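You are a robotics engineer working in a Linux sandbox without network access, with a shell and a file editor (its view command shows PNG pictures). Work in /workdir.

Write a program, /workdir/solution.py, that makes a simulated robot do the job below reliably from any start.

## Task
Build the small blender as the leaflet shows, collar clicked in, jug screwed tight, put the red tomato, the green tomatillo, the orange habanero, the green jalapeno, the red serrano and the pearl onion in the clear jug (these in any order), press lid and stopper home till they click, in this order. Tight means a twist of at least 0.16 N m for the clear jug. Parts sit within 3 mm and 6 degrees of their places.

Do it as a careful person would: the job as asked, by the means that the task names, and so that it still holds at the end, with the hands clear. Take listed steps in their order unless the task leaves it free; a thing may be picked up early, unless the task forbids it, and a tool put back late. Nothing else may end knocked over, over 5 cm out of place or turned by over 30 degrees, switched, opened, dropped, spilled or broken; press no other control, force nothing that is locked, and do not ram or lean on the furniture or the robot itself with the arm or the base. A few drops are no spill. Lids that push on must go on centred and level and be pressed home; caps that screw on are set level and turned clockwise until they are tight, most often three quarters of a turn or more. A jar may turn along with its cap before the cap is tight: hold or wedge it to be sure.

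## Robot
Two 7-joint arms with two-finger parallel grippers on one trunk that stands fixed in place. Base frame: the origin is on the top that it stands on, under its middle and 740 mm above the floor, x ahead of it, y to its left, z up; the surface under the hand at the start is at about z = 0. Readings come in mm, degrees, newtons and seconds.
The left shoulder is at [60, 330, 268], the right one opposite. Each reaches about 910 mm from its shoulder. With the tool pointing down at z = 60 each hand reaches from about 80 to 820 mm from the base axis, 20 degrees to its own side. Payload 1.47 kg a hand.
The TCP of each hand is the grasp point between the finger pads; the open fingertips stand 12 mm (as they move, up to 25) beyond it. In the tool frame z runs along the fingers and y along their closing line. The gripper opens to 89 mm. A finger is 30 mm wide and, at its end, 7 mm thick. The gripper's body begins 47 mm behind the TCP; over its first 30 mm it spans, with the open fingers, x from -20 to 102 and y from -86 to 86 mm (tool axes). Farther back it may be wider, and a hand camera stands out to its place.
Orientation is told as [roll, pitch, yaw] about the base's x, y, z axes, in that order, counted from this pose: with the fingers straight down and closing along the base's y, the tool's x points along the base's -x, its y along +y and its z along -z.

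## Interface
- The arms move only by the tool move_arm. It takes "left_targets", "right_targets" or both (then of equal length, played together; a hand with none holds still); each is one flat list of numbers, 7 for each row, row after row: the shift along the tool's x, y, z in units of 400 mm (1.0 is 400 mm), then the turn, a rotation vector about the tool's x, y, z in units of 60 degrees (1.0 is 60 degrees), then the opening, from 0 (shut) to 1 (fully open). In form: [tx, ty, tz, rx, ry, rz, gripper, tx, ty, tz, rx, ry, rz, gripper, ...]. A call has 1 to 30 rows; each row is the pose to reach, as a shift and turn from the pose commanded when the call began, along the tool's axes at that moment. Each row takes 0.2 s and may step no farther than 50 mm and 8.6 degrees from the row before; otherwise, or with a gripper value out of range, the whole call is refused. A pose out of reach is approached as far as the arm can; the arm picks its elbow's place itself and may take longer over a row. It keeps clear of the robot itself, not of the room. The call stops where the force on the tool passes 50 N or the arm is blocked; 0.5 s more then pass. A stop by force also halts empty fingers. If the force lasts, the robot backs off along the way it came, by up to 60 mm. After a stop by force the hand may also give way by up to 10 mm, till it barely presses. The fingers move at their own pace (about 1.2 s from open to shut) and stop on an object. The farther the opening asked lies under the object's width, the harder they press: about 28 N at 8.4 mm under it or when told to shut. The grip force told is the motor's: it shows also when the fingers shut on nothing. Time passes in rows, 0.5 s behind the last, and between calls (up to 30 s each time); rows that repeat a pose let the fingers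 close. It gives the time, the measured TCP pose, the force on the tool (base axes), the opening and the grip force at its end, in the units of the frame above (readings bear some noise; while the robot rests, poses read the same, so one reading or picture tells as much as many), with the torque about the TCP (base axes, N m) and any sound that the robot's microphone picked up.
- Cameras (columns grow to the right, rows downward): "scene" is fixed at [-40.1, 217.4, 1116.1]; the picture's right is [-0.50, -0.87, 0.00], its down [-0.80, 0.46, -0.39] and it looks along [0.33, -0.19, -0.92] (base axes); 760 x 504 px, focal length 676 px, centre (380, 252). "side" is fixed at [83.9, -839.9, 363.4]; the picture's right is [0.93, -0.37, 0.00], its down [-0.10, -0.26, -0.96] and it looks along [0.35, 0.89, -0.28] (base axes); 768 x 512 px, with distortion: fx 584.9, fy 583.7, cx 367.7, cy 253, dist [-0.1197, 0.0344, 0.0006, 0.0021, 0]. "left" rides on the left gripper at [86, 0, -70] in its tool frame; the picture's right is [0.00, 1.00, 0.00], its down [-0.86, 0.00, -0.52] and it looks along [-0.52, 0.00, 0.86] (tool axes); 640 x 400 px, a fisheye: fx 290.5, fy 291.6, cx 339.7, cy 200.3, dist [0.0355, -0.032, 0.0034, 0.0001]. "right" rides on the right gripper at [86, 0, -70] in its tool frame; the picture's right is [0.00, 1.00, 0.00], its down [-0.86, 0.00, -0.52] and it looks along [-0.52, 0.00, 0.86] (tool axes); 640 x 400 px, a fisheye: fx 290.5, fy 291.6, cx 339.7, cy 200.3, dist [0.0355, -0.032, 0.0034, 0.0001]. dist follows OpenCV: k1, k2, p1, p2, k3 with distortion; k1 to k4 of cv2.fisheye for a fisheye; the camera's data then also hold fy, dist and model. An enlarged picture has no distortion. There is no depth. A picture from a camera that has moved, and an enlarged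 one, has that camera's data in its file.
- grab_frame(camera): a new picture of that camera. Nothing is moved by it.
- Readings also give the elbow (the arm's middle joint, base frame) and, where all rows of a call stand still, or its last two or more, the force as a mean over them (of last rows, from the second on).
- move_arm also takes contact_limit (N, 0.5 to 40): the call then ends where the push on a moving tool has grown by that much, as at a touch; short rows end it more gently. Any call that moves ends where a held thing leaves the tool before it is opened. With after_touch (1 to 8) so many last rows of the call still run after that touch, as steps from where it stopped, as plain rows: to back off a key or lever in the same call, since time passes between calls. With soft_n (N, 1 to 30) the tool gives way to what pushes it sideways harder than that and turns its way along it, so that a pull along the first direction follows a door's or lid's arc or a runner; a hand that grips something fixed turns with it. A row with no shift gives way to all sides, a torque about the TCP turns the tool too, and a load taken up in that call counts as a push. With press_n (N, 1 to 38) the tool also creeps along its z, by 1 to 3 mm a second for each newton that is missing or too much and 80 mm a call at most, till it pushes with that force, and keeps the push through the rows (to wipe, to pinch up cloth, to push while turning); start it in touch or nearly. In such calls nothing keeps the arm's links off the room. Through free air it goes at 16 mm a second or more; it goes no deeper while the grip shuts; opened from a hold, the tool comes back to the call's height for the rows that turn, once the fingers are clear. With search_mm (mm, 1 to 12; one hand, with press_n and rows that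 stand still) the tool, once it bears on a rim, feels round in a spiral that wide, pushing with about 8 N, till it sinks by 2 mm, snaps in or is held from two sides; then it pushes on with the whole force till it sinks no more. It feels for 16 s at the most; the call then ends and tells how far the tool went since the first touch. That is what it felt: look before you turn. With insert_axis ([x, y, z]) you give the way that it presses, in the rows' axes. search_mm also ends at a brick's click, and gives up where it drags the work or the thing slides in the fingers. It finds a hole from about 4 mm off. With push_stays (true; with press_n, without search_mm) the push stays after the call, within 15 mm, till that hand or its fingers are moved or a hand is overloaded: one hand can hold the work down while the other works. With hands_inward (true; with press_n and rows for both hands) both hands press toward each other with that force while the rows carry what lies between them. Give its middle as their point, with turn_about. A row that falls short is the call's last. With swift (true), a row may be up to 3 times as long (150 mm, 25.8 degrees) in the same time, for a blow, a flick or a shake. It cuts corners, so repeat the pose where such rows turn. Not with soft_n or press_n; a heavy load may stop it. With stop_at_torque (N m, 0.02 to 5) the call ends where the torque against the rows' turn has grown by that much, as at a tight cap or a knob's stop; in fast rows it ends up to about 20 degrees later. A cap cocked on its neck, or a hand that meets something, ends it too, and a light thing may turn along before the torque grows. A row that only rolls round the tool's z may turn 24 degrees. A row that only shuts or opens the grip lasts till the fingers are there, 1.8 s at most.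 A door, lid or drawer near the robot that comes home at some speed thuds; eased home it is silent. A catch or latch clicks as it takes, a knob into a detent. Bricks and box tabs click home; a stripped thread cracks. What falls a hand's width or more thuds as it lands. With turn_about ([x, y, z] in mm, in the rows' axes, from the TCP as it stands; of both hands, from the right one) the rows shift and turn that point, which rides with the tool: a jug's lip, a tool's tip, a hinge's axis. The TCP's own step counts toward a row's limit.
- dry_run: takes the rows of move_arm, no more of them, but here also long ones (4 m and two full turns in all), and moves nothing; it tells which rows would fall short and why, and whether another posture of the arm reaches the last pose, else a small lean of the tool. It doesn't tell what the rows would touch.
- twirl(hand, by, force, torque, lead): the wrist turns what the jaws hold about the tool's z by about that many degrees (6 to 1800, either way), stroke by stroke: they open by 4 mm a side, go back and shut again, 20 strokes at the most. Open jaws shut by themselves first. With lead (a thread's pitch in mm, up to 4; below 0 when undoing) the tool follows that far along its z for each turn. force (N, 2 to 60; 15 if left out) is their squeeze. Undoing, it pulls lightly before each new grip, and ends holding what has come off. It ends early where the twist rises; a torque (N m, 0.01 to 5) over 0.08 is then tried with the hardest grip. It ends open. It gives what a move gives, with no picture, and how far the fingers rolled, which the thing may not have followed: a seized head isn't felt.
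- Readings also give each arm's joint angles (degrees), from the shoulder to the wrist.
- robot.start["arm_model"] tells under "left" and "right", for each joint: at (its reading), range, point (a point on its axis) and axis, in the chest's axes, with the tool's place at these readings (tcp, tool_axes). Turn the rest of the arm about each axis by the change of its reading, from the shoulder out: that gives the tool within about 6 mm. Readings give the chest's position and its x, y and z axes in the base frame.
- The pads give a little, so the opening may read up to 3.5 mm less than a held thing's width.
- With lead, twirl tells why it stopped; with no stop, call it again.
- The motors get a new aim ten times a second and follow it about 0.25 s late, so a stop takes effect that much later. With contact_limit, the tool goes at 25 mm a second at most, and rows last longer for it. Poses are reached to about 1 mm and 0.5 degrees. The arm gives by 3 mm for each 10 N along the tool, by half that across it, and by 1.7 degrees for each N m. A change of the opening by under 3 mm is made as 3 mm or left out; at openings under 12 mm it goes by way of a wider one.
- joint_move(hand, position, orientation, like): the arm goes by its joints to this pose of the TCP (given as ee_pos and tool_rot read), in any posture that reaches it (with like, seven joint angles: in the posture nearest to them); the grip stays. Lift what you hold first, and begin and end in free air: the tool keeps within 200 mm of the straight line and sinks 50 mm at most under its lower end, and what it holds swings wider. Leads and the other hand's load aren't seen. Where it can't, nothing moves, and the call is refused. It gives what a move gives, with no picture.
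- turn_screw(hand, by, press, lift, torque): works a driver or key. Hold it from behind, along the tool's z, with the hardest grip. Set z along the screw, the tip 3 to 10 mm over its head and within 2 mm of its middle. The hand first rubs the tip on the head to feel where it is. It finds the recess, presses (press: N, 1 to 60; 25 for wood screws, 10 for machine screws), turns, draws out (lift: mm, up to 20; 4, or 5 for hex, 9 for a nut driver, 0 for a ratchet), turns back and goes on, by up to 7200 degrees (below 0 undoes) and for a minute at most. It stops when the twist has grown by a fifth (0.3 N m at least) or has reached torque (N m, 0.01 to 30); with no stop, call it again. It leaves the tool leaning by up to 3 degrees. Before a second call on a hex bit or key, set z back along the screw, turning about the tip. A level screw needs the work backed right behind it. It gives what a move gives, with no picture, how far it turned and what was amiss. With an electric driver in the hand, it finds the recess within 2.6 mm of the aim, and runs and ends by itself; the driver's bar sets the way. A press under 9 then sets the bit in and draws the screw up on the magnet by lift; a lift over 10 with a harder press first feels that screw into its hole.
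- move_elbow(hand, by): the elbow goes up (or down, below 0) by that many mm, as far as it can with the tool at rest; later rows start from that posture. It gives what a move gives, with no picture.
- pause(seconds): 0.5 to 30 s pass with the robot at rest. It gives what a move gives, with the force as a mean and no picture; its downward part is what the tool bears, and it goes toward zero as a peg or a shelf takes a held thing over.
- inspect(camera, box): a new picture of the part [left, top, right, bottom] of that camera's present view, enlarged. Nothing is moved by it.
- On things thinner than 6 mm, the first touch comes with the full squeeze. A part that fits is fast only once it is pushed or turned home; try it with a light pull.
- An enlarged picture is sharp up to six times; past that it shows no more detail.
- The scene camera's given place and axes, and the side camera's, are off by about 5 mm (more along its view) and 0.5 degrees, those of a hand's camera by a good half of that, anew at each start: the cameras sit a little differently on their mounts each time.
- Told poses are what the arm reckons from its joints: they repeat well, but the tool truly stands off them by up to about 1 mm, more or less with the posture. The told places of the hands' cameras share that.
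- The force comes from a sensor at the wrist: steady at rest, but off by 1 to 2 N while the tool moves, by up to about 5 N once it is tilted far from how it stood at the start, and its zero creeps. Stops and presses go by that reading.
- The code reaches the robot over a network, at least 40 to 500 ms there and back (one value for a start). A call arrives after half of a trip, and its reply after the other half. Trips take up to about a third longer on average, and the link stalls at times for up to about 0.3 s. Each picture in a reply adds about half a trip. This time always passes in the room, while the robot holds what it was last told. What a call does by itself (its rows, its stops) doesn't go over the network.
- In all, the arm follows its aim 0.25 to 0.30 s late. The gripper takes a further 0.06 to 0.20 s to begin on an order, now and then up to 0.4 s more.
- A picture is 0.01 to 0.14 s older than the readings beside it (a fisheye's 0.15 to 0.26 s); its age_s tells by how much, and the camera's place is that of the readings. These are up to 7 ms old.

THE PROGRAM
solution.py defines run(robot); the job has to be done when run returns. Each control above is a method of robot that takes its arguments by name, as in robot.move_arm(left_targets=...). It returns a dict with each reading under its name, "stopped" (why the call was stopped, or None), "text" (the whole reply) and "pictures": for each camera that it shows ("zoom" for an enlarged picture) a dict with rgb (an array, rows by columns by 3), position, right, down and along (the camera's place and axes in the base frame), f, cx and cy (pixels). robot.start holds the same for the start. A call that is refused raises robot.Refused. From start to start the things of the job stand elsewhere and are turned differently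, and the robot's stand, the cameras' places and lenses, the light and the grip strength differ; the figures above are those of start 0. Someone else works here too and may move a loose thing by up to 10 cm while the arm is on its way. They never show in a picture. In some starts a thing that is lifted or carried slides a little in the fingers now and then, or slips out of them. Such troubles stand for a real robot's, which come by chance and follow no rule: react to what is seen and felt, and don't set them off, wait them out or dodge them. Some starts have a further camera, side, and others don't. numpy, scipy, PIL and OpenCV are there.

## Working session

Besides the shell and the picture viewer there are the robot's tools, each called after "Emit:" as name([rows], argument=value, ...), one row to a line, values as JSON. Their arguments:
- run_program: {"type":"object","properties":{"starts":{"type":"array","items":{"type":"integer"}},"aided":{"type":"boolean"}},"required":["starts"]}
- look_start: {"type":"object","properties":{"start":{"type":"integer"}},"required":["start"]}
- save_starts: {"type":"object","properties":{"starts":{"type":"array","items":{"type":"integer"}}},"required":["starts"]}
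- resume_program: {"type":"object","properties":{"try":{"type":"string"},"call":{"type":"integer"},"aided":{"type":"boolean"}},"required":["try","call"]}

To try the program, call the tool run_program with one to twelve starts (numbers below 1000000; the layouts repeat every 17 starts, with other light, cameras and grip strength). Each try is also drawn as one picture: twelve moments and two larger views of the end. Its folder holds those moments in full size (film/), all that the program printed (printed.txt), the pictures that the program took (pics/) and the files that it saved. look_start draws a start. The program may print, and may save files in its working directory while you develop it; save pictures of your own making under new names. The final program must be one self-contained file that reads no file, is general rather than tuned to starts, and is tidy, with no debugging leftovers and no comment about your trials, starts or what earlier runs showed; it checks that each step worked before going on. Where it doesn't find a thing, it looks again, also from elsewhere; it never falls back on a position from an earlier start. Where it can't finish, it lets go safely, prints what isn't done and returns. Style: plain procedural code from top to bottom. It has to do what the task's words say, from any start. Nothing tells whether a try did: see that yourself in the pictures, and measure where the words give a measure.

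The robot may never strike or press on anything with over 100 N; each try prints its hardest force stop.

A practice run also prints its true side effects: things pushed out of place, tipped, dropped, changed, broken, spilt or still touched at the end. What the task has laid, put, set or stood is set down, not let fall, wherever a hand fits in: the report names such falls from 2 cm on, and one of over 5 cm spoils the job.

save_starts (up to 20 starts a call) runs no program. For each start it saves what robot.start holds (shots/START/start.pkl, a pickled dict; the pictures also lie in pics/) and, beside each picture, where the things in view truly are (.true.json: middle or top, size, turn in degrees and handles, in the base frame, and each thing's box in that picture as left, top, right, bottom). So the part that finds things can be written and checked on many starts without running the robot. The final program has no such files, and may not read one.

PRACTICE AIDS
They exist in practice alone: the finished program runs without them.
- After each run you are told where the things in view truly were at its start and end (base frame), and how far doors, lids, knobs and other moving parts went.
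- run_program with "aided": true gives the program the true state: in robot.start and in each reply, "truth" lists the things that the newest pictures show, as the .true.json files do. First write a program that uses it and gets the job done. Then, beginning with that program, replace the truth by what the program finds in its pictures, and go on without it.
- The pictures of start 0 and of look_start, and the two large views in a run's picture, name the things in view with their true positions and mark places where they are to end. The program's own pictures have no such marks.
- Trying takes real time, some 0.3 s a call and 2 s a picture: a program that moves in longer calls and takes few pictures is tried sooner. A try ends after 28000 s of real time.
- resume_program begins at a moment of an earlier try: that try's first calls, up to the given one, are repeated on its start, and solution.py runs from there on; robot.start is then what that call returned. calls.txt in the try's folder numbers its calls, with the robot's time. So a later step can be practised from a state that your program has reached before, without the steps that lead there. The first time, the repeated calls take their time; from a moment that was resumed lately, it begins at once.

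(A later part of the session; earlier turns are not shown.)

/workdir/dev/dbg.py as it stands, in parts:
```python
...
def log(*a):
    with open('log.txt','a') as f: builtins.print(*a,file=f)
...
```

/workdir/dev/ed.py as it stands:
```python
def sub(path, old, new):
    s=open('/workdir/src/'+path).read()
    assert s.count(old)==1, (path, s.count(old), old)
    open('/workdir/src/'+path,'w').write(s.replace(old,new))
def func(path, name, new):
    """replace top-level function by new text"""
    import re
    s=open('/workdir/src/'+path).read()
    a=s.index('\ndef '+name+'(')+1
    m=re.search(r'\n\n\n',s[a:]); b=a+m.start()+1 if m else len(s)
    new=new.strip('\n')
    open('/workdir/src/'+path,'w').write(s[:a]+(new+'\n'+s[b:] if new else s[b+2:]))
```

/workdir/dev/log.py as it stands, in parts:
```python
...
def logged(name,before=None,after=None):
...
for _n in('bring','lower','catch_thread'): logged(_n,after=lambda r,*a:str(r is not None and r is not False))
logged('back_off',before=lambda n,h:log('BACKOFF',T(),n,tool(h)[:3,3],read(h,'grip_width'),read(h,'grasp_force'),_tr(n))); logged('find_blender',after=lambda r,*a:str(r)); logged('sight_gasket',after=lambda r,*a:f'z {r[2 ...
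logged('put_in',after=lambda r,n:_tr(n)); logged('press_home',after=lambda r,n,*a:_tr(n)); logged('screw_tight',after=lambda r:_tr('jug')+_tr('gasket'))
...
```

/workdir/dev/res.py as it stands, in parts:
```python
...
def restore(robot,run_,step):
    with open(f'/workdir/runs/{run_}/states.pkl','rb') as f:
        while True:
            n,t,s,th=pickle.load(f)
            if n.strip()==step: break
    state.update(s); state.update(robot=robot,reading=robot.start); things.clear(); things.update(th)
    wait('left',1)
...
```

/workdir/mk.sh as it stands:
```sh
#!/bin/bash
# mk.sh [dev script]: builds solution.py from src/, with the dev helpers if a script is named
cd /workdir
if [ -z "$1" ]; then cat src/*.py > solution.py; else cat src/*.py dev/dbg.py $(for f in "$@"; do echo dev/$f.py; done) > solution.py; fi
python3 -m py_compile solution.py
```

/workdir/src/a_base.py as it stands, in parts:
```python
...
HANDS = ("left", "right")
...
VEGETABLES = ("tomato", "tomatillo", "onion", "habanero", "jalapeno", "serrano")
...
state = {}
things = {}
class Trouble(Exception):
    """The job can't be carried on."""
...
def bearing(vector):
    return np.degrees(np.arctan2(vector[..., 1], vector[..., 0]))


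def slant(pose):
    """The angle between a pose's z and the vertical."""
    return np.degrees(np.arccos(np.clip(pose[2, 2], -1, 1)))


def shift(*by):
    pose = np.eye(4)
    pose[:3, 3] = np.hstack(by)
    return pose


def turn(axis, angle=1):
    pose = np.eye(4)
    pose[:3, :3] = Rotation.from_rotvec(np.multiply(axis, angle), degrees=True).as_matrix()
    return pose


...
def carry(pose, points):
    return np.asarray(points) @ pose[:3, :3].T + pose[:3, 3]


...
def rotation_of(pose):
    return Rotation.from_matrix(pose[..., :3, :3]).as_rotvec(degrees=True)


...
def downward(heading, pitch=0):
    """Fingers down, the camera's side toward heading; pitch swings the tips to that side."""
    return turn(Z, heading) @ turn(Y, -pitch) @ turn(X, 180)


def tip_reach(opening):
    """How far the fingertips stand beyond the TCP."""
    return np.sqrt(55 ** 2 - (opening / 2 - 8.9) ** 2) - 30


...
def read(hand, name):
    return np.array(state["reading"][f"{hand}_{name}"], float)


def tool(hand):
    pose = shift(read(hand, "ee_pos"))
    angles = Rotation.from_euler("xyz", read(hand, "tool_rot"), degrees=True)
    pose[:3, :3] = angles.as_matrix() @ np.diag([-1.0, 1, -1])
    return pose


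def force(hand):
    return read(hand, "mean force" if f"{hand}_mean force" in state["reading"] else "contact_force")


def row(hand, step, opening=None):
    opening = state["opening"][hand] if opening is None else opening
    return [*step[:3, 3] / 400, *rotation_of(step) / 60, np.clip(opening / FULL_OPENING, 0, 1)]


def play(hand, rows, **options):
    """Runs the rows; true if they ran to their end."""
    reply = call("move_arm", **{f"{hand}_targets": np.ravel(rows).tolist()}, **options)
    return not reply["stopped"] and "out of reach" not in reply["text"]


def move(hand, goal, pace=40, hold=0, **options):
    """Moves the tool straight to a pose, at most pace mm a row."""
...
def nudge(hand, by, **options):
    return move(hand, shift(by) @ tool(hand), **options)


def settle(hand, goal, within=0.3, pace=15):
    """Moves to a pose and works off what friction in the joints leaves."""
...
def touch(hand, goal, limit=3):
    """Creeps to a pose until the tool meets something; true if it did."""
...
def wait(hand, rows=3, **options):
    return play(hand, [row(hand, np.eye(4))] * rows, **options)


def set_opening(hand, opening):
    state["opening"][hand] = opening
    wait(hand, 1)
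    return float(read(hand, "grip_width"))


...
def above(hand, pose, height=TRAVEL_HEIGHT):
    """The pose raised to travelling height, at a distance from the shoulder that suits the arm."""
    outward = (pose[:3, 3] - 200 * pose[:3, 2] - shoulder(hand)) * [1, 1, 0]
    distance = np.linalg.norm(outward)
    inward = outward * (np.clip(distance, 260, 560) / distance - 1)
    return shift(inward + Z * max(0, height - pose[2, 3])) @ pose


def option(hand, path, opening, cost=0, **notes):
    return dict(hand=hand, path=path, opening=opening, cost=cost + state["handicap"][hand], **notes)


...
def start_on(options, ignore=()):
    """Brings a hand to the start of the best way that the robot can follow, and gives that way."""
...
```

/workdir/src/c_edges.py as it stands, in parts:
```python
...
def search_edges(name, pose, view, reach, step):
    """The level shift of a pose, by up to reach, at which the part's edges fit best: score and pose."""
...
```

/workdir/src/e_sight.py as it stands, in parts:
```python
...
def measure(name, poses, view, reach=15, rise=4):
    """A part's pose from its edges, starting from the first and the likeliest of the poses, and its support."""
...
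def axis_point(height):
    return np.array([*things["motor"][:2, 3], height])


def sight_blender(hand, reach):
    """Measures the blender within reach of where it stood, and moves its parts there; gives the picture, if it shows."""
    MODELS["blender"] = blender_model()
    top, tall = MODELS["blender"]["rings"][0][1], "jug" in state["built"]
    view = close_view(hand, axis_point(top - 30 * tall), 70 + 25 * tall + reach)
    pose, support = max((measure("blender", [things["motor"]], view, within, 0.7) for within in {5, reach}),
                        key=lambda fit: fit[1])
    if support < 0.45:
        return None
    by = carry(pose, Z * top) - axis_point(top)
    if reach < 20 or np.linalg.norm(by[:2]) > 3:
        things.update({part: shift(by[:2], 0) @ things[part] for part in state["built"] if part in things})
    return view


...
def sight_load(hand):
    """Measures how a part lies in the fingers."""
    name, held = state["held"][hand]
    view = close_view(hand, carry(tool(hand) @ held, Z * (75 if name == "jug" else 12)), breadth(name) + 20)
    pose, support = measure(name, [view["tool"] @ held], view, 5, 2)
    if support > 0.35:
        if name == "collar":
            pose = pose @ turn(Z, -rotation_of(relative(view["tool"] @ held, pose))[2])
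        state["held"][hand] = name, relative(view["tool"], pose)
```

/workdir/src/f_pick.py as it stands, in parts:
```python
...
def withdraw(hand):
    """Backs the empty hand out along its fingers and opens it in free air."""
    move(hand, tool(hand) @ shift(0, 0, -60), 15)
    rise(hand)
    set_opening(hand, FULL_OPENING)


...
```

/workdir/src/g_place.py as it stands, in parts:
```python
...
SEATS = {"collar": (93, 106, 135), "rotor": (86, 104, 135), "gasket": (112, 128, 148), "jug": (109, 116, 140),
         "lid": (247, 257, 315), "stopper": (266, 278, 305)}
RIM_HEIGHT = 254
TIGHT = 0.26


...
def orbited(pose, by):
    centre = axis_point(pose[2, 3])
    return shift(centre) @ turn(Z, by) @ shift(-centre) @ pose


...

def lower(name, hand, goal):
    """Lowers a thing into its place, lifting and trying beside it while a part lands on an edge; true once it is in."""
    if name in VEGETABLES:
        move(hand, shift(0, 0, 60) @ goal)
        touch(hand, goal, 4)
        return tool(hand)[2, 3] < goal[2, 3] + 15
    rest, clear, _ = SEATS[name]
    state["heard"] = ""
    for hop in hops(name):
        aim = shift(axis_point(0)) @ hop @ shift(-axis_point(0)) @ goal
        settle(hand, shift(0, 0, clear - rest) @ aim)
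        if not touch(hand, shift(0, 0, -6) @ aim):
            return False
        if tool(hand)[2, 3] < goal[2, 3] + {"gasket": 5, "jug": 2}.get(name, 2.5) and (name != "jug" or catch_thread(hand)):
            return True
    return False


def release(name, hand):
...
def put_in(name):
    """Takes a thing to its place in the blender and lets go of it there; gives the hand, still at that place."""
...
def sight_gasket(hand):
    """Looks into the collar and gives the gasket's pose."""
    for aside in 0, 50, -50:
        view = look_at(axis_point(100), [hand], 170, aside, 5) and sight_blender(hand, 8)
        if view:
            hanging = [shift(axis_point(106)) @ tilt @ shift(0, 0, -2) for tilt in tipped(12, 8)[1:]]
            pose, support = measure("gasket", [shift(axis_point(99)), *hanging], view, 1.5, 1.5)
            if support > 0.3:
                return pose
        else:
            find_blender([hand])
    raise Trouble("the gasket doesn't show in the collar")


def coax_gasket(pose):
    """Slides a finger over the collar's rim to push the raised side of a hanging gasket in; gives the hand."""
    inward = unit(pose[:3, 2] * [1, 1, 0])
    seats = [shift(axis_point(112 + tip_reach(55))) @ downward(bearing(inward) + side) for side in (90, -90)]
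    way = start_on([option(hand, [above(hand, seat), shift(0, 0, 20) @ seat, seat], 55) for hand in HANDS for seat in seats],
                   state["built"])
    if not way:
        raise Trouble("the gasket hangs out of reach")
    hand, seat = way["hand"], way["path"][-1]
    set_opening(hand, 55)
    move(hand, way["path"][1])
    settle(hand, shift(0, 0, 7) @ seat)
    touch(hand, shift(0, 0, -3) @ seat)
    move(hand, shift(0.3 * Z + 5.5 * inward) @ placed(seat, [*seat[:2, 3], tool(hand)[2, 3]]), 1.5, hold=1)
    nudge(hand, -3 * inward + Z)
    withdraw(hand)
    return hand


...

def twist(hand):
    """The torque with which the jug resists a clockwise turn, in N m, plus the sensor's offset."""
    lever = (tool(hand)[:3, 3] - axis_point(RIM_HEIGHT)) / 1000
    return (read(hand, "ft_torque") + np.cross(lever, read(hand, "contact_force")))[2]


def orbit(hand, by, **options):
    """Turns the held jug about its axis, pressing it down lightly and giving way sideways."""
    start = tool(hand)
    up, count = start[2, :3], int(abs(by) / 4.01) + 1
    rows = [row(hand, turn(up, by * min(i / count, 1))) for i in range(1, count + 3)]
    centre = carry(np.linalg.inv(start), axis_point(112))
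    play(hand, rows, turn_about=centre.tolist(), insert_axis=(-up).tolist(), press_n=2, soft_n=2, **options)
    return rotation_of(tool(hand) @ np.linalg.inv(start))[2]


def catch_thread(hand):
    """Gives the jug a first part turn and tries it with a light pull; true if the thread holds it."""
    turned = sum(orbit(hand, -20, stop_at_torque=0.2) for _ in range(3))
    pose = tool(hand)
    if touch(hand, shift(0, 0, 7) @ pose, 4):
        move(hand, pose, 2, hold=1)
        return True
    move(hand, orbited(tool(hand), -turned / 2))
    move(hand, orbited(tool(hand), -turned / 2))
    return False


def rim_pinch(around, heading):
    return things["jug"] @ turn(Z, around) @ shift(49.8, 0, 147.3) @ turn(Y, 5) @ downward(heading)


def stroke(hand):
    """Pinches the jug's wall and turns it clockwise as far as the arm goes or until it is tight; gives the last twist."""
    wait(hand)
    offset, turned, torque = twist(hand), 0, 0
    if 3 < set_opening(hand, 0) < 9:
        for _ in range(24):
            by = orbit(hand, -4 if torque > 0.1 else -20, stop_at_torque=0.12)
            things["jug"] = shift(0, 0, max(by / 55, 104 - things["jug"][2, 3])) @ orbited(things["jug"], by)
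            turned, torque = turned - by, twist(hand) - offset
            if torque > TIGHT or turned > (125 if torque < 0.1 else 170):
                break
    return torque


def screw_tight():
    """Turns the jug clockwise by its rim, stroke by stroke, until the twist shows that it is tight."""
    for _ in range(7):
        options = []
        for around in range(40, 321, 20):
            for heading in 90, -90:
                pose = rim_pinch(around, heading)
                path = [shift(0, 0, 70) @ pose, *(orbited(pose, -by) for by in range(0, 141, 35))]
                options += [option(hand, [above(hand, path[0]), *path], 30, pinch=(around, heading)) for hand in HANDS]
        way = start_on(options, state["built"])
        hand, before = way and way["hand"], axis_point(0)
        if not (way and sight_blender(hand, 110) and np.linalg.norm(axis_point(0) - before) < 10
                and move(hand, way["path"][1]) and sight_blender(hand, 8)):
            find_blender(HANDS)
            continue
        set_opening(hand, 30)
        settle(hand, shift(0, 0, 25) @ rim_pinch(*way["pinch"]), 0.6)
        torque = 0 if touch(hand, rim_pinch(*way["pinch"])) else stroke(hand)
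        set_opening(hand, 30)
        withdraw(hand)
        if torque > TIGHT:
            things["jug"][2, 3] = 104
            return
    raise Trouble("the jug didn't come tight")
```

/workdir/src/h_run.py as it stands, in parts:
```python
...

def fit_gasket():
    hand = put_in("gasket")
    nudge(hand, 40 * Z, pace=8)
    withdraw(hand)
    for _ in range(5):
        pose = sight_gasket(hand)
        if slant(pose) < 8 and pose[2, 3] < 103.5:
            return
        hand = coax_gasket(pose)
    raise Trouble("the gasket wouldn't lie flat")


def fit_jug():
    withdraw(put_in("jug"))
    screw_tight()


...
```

View /workdir/my/m1.png

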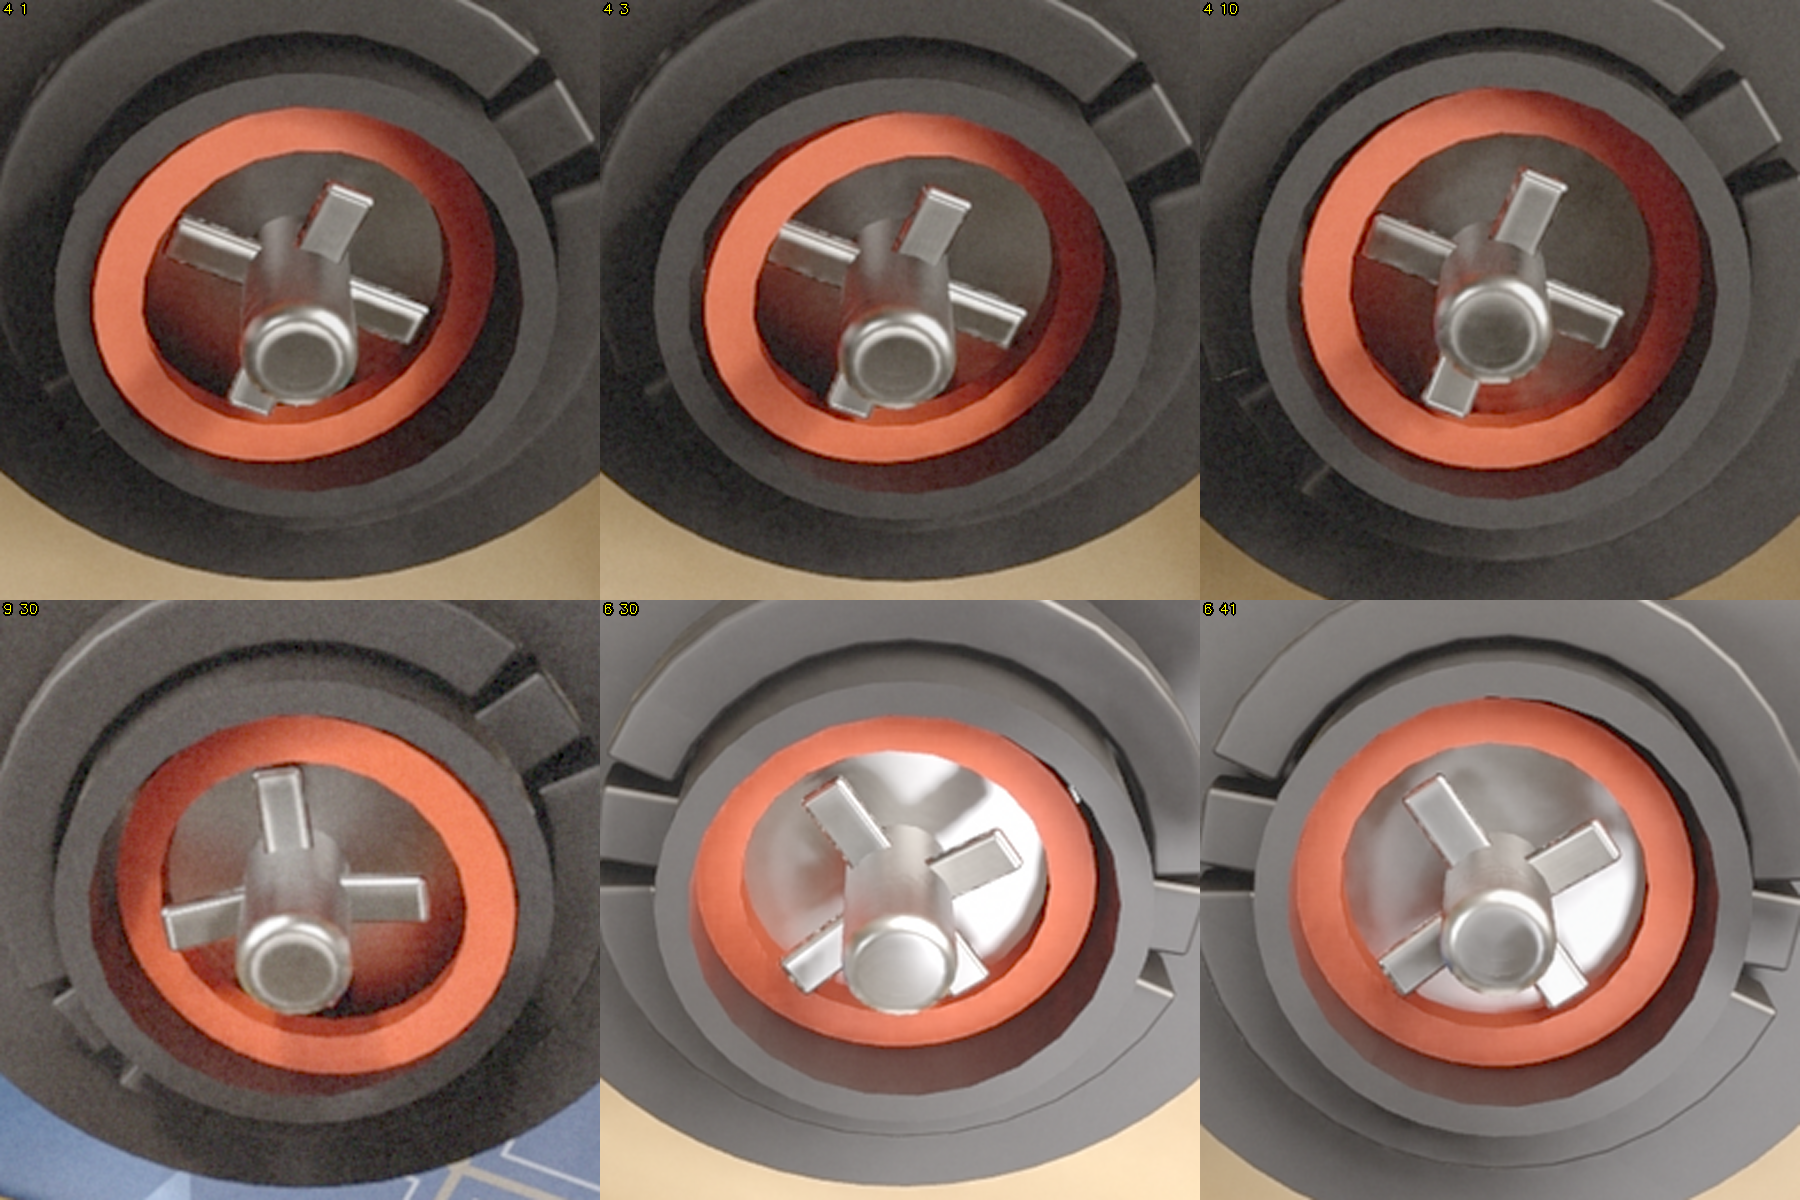

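```bash
cd /workdir && python3 - <<'E'
exec(open('/workdir/dev/ed.py').read())
func('g_place.py','hops','''
def feel_in(name, hand, height):
    """Slides a part round a widening spiral under a light push until the tool has sunk below that height."""
    axes, centre = tool(hand)[:3, :3], carry(np.linalg.inv(tool(hand)), axis_point(SEATS[name][0]))
    angles = np.arange(73) * np.pi / 6
    offsets = 0.1 * angles[:, None] * np.transpose([np.cos(angles), np.sin(angles), 0 * angles]) @ axes
    wiggles = 7 * np.sin(0.8 * angles) * (name == "collar")
    for first in range(0, 72, 6):
        if tool(hand)[2, 3] < height:
            break
        rows = [row(hand, shift(offsets[i] - offsets[first]) @ turn(axes[2], wiggles[i] - wiggles[first]))
                for i in range(first + 1, first + 7)]
        play(hand, rows, turn_about=centre.tolist(), insert_axis=(-axes[2]).tolist(), press_n=2, soft_n=3)
    return tool(hand)[2, 3] < height
''')
func('g_place.py','lower','''
def lower(name, hand, goal):
    """Lowers a thing into its place, feeling for the way in if it lands on an edge; true once it is in."""
    if name in VEGETABLES:
        move(hand, shift(0, 0, 60) @ goal)
        touch(hand, goal, 4)
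        return tool(hand)[2, 3] < goal[2, 3] + 15
    rest, clear, _ = SEATS[name]
    state["heard"] = ""
    settle(hand, shift(0, 0, clear - rest) @ goal)
    if not touch(hand, shift(0, 0, -6) @ goal):
        return False
    if name == "gasket":
        return tool(hand)[2, 3] < goal[2, 3] + 5
    if not feel_in(name, hand, goal[2, 3] + (1.7 if name == "jug" else 2.5)):
        return False
    return name != "jug" or catch_thread(hand)
''')
func('g_place.py','coax_gasket','''
def tamp_gasket(pose, aside):
    """Presses the raised side of a hanging gasket down with the corner of one fingertip; gives the hand."""
    raised = bearing(-pose[:3, 2]) + aside
    tips = [shift(axis_point(103)) @ turn(Z, raised - side * 90) @ shift(-2.5, side * 29.5, 0) @ downward(0, 35)
            @ shift(15, 0, -tip_reach(12)) for side in (1, -1)]
    way = start_on([option(hand, [above(hand, tip), shift(0, 0, 40) @ tip, tip], 12) for hand in HANDS for tip in tips],
                   state["built"])
    if not way:
        raise Trouble("the gasket hangs out of reach")
    hand, (_, over, tip) = way["hand"], way["path"]
    set_opening(hand, 12)
    move(hand, over)
    settle(hand, shift(0, 0, 15) @ tip)
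    touch(hand, tip, 8)
    move(hand, over, 8)
    withdraw(hand)
    return hand
''')
func('h_run.py','fit_gasket','''
def fit_gasket():
    hand = put_in("gasket")
    nudge(hand, 40 * Z, pace=8)
    withdraw(hand)
    for aside in 0, 25, -25, 45, -45, 0:
        pose = sight_gasket(hand)
        if slant(pose) < 6 and pose[2, 3] < 102.5:
            return
        hand = tamp_gasket(pose, aside)
    raise Trouble("the gasket wouldn't lie flat")
''')
func('g_place.py','twist','''
def twist(hand):
    """The torque with which the jug resists a clockwise turn, in N m, plus the sensor's offset."""
    lever = (tool(hand)[:3, 3] - axis_point(RIM_HEIGHT)) / 1000
    return (read(hand, "ft_torque") + np.cross(lever, force(hand)))[2]
''')
func('g_place.py','orbit','''
def orbit(hand, by, **options):
    """Turns the held jug about its axis while pressing it down lightly; gives how far the hand turned."""
    start = tool(hand)
    up, count = start[2, :3], int(abs(by) / 4.01) + 1
    rows = [row(hand, turn(up, by * min(i / count, 1))) for i in range(1, count + 4)]
    centre = carry(np.linalg.inv(start), axis_point(112))
    play(hand, rows, turn_about=centre.tolist(), insert_axis=(-up).tolist(), press_n=2, **options)
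    return rotation_of(tool(hand) @ np.linalg.inv(start))[2]
''')
sub('g_place.py','orbit(hand, -20, stop_at_torque=0.2)','orbit(hand, -20, soft_n=2, stop_at_torque=0.2)')
func('g_place.py','stroke','''
def stroke(hand):
    """Pinches the jug's wall and turns it clockwise as far as the arm goes; true once the twist shows it tight."""
    wait(hand)
    offset, rest, turned, twists = twist(hand), force(hand), 0, [0]
    if not 3 < set_opening(hand, 0) < 9:
        return False
    while turned < (130 if twists[-1] < 0.1 else 160) and len(twists) < 45:
        if twists[-1] < 0.1 and np.linalg.norm((force(hand) - rest)[:2]) > 3:
            wait(hand, 4, soft_n=1)
        by = orbit(hand, -10 if twists[-1] < 0.1 else -3)
        things["jug"] = shift(0, 0, max(by / 55, 104 - things["jug"][2, 3])) @ orbited(things["jug"], by)
        turned -= by
        twists.append(twist(hand) - offset)
        if min(twists[-2:]) > 0.25 or min(twists[-5:]) > 0.2:
            return True
    return False
''')
sub('g_place.py','''        torque = 0 if touch(hand, rim_pinch(*way["pinch"])) else stroke(hand)
''','''        tight = not touch(hand, rim_pinch(*way["pinch"])) and stroke(hand)
''')
sub('g_place.py','        if torque > TIGHT:\n','        if tight:\n')
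sub('g_place.py','TIGHT = 0.26\n','')
E
sed -i "s/logged('coax_gasket',/logged('feel_in',before=lambda n,h,z:RAW.__setitem__('_t',(T(),tool(h)[:3,3])),after=lambda r,n,h,z:None if T()==RAW['_t'][0] else f'{r} took {T()-RAW[\"_t\"][0]:.0f}s by {tool(h)[:3,3]-RAW[\"_t\"][1]} '+_tr(n)); logged('tamp_gasket',/; s/logged('stroke',after=lambda r,\*a:f'{r:.3f}')/logged('stroke',before=lambda h:log('offset',round(twist(h),3)),after=lambda r,*a:f'{r}')/" dev/log.py
python3 - <<'E'
s=open('/workdir/dev/log.py').read()
import re
s=re.sub(r"logged\('orbit'.*\n","""logged('orbit',after=lambda r,h,by,**k:f"{r:.0f} tw {twist(h):.2f} F {force(h).round(1)} z {tool(h)[2,3]:.1f} rel {(RAW['jug']['yaw']-RAW['motor']['yaw'])%360:.0f} m {RAW['motor']['yaw']} {RAW['motor']['centre'][:2]} foot {RAW['jug']['foot_top_z'][0]} tilt {RAW['jug']['tilt']}")\n""",s)
open('/workdir/dev/log.py','w').write(s)
E
cat > dev/r1.py <<'E'
def run(robot):
    restore(robot,'036_start4','fit_gasket')
    state['built'].append('gasket'); things['gasket']=shift(axis_point(100)); hand='right'
    for aside in 0,25,-25:
        pose = sight_gasket(hand)
        if slant(pose) < 6 and pose[2, 3] < 102.5: break
        hand = tamp_gasket(pose,aside)
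    fit_jug()
E
./mk.sh log res r1
```

```text
(no output)
```

Emit:
resume_program(try="036_start4", call=201, aided=true)

```text
start 4: the program ran to its end; ended at 553 s after 164 calls; force stops 0; side effects: none; picture: runs/038_start4/film.png
truly, at the start (base frame, mm): teal motor unit middle [324.0, 84.0, 52.0], turned -179.0 degrees; steel rotor middle [437.0, 295.0, 27.0], turned -40.0 degrees; red gasket middle [288.0, 330.0, 18.0], turned -90.0 degrees; black jug collar middle [318.0, 247.0, 18.0], turned -109.0 degrees; clear jug middle [431.0, 444.0, 44.0], turned 2.0 degrees; red tomato middle [476.0, -370.0, 26.0], turned -17.0 degrees; mini jug top [408.0, 487.0, 50.0], turned 2.0 degrees; green tomatillo middle [437.0, -309.0, 23.0], turned -17.0 degrees; orange habanero middle [418.0, -408.0, 23.0], turned -17.0 degrees; green jalapeno middle [351.0, -452.0, 16.0], turned 41.0 degrees; red serrano middle [311.0, -393.0, 14.0], turned 22.0 degrees; pearl onion middle [379.0, -349.0, 24.0], turned -57.0 degrees; teal jug lid middle [347.0, -236.0, 22.0], turned 123.0 degrees; black lid stopper middle [248.0, -324.0, 20.0], turned 123.0 degrees; yellow prep board middle [370.0, 345.0, 10.0], turned -90.0 degrees; blender leaflet middle [628.0, 102.0, 133.0], turned -91.0 degrees
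truly, at the end (base frame, mm): teal motor unit middle [324.0, 84.0, 52.0], turned -179.0 degrees; steel rotor middle [323.0, 81.0, 105.0], turned -55.0 degrees; red gasket middle [324.0, 82.0, 103.0], turned -124.0 degrees; black jug collar middle [324.0, 81.0, 102.0], turned -180.0 degrees; clear jug middle [337.0, 98.0, 179.0], turned 53.0 degrees; red tomato middle [476.0, -370.0, 26.0], turned -17.0 degrees; mini jug top [324.0, 81.0, 136.0], turned 53.0 degrees; green tomatillo middle [437.0, -309.0, 23.0], turned -17.0 degrees; orange habanero middle [418.0, -408.0, 23.0], turned -17.0 degrees; green jalapeno middle [351.0, -452.0, 16.0], turned 41.0 degrees; red serrano middle [311.0, -393.0, 14.0], turned 22.0 degrees; pearl onion middle [379.0, -349.0, 24.0], turned -57.0 degrees; teal jug lid middle [347.0, -236.0, 22.0], turned 123.0 degrees; black lid stopper middle [248.0, -324.0, 20.0], turned 123.0 degrees; striped tortilla cloth middle [330.0, 608.0, 18.0], its own corners [[436.0, 572.0, 4.0], [384.0, 652.0, 7.0], [282.0, 581.0, 8.0], [367.0, 604.0, 22.0]], 19% lying open; yellow prep board middle [370.0, 345.0, 10.0], turned -90.0 degrees
```

```bash
cd /workdir && cat > dev/sh.sh <<'E'
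#!/bin/bash
# sh.sh run_dir [from] [to] : compact log
awk -v a=${2:-0} -v b=${3:-99999} '{t=($1+0>0)?$1+0:t} t>=a && t<=b' /workdir/runs/$1/log.txt | grep -v "reaches\|start_on : [lr]\|measure blender\|measure motor" | sed 's/TRUE //g; s/  */ /g; s/\.0\([], ]\)/\1/g' | cut -c1-${W:-140}
E
chmod +x dev/sh.sh; dev/sh.sh $(ls runs | tail -1) | head -70
```

```text
 301 measure gasket: #1 sup 0.77 err [ 1.35 -1.98 -0.37] tilt 11.1/12
 301 sight_gasket right: z 104.9 tilt 11.1 gasket [324, 82, 107] yaw -122 tilt 12 z [99, 115]
 322 touch right: True short [-0.16 -0.12 5.38] F [ 0.1 -0.5 1.5] 
 331 tamp_gasket : gasket [324, 82, 104] yaw -123 tilt 6 z [100, 109]
 334 measure gasket: #2 sup 0.60 err [ 2.25 -0.38 1.24] tilt 7.8/6
 334 sight_gasket right: z 103.4 tilt 7.8 gasket [324, 82, 104] yaw -123 tilt 6 z [100, 109]
 356 touch right: True short [-0.15 -0.65 3.78] F [-0.6 -0.1 1.2] 
 364 tamp_gasket : gasket [324, 82, 104] yaw -123 tilt 4 z [100, 107]
 367 measure gasket: #3 sup 0.59 err [ 0.74 -0.9 -1.76] tilt 3.0/4
 367 sight_gasket right: z 100.3 tilt 3 gasket [324, 82, 104] yaw -123 tilt 4 z [100, 107]
 377 measure jug: #4 sup 0.60 ctr-err [ 2. 0.41 -1. ] yaw -0 tilt 84.8/85
 386 measure jug: #5 sup 0.66 ctr-err [ 1.89 -0.81 -0.09] yaw -0 tilt 84.5/85
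 394 touch left: False short [-0.37 -0.35 -0.07] F [ 0.4 0.5 -0.3] 
 399 take jug left: True w=9.2 f=27.9 jug [432, 442, 167] yaw 0 tilt 83 z [79, 256]
 411 measure jug: #8 sup 0.58 ctr-err [ 1. -0.3 0.11] yaw -0 tilt 1.2/1
 411 bring jug left: True
 421 touch left: True short [-0.17 -0.41 9.01] F [ 0.6 0.9 -0.3] jug [339, 64, 187] yaw -45 tilt 0 z [112, 262]
 427 feel_in jug left: True took 6s by [ 0.9 0.9 -3. ] jug [340, 65, 184] yaw -45 tilt 0 z [109, 258]
 429 orbit left: -20 tw -0.01 F [2.3 1.6 1.4] z 254.3 rel 114 m -179 [324, 84] foot 109 tilt 0
 432 orbit left: -20 tw 0.04 F [ 3.5 1.3 -0.3] z 254 rel 95 m -179 [324, 84] foot 108 tilt 0
 435 orbit left: -20 tw 0.04 F [2.5 1.2 0.2] z 253.8 rel 74 m -179 [324, 84] foot 108 tilt 0
 436 touch left: True short [-0.6 0.4 -7.1] F [ 3.9 -0.1 -3.3] jug [319, 59, 183] yaw -105 tilt 0 z [108, 258]
 437 catch_thread left: True
 437 lower jug left: True
 440 put_in jug: jug [318, 59, 183] yaw -105 tilt 0 z [108, 257]
 465 touch left: False short [ 0.51 -0.4 -0.2 ] F [ 0.5 -0.2 -0.5] 
offset 0.029
 470 orbit left: -10 tw 0.06 F [-1.4 -0. 2.1] z 254.8 rel 63 m -179 [324, 84] foot 108 tilt 0
 472 orbit left: -10 tw 0.06 F [-3.4 -0.1 1.9] z 254.6 rel 54 m -179 [324, 84] foot 108 tilt 0
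 475 orbit left: -10 tw 0.05 F [ 0.5 -1.1 2. ] z 254.5 rel 43 m -179 [324, 84] foot 107 tilt 0
 477 orbit left: -10 tw 0.04 F [ 0.9 -2.2 1.3] z 254.4 rel 33 m -179 [324, 84] foot 107 tilt 0
 480 orbit left: -10 tw 0.06 F [ 1. -2.8 2.2] z 254.4 rel 23 m -179 [324, 84] foot 107 tilt 0
 482 orbit left: -10 tw 0.10 F [ 1.8 -3.5 1.6] z 254.3 rel 13 m -179 [324, 84] foot 107 tilt 0
 485 orbit left: -10 tw 0.07 F [0.5 2.8 2.5] z 253.9 rel 4 m -179 [324, 84] foot 107 tilt 0
 487 orbit left: -10 tw 0.09 F [1. 2. 2.5] z 253.6 rel 354 m -179 [324, 84] foot 107 tilt 0
 489 orbit left: -10 tw 0.08 F [1.2 1.4 2.2] z 253.4 rel 344 m -179 [324, 84] foot 106 tilt 0
 491 orbit left: -10 tw 0.05 F [0.9 0.4 1.6] z 253.4 rel 334 m -179 [324, 84] foot 106 tilt 0
 493 orbit left: -10 tw 0.06 F [ 0.4 -0.2 2.4] z 253 rel 324 m -179 [324, 84] foot 106 tilt 0
 495 orbit left: -10 tw 0.07 F [ 1.5 -1.7 2.3] z 253 rel 313 m -179 [324, 84] foot 106 tilt 0
 497 orbit left: -10 tw 0.05 F [-0.1 -1.7 1.6] z 253 rel 304 m -179 [324, 84] foot 106 tilt 0
 497 stroke left: False
 522 touch right: False short [0.36 0.2 0.07] F [0.1 0.3 0.3] 
offset -0.007
 527 orbit right: -10 tw 0.08 F [ 1.4 -0.4 2.4] z 252.5 rel 293 m -179 [324, 84] foot 106 tilt 0
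 529 orbit right: -10 tw 0.04 F [0.2 0.6 1.7] z 252.5 rel 283 m -179 [324, 84] foot 105 tilt 0
 531 orbit right: -10 tw 0.09 F [2. 1.2 1.6] z 252.3 rel 274 m -179 [324, 84] foot 105 tilt 0
 533 orbit right: -10 tw 0.07 F [3.2 2. 1.4] z 252.2 rel 264 m -179 [324, 84] foot 105 tilt 0
 537 orbit right: -10 tw 0.06 F [-2.7 -0.8 1.7] z 252.1 rel 254 m -179 [324, 84] foot 105 tilt 0
 539 orbit right: -10 tw 0.16 F [-3. -0.4 2.3] z 251.9 rel 244 m -179 [324, 84] foot 105 tilt 0
 540 orbit right: -3 tw 0.22 F [-2.9 -0.8 2.1] z 251.9 rel 241 m -179 [324, 84] foot 105 tilt 0
 542 orbit right: -3 tw 0.23 F [-3.1 -0.8 2. ] z 251.9 rel 238 m -179 [324, 84] foot 105 tilt 0
 544 orbit right: -3 tw 0.26 F [-3.1 -1. 1.9] z 251.7 rel 235 m -179 [324, 84] foot 105 tilt 0
 545 orbit right: -3 tw 0.29 F [-2.9 -1. 2. ] z 251.6 rel 232 m -179 [324, 84] foot 104 tilt 0
 545 stroke right: True
 552 screw_tight : jug [337, 98, 179] yaw 53 tilt 0 z [105, 254]gasket [324, 82, 103] yaw -124 tilt 0 z [101, 105]
 552 screw_tight : done jug [337, 98, 179] yaw 53 tilt 0 z [105, 254]
 552 fit_jug : done jug [337, 98, 179] yaw 53 tilt 0 z [105, 254]
```

```bash
cd /workdir && python3 - <<'E'
exec(open('/workdir/dev/ed.py').read())
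sub('e_sight.py','''    pose, support = max((measure("blender", [things["motor"]], view, within, 0.7) for within in {5, reach}),
                        key=lambda fit: fit[1])
''','''    starts = [things["motor"], search_edges("blender", things["motor"], view, reach, 2.5)[1]]
    pose, support = measure("blender", starts, view, 4.5, 0.7)
''')
sub('e_sight.py','''    pose, support = measure(name, [view["tool"] @ held], view, 5, 2)
''','''    starts = [view["tool"] @ held, *(search_edges(name, shift(0, 0, -sunk) @ view["tool"] @ held, view, 15, 1.5)[1]
                                     for sunk in (0, 4, 8))]
    pose, support = measure(name, starts, view, 3, 2)
''')
sub('g_place.py','''        if min(twists[-2:]) > 0.25 or min(twists[-5:]) > 0.2:
''','''        if min(twists[-2:]) > 0.38 or (min(twists[-4:]) > 0.22 and twists[-1] < twists[-4] + 0.03):
''')
sub('g_place.py','''    """Pinches the jug's wall and turns it clockwise as far as the arm goes; true once the twist shows it tight."""''','''    """Pinches the jug's wall and turns it clockwise as far as the arm goes; true once it is tight.

    It is tight when the twist is well over what is asked and grows no more, as the motor unit begins to turn along.
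    """''')
sub('g_place.py','''        if slant(pose) < 6''' if False else '''            hanging = [shift(axis_point(106))''','''            hanging = [shift(axis_point(106))''')
sub('g_place.py','[shift(axis_point(99)), *hanging]','[shift(axis_point(100)), *hanging]')
E
./mk.sh log
```

```text
(no output)
```

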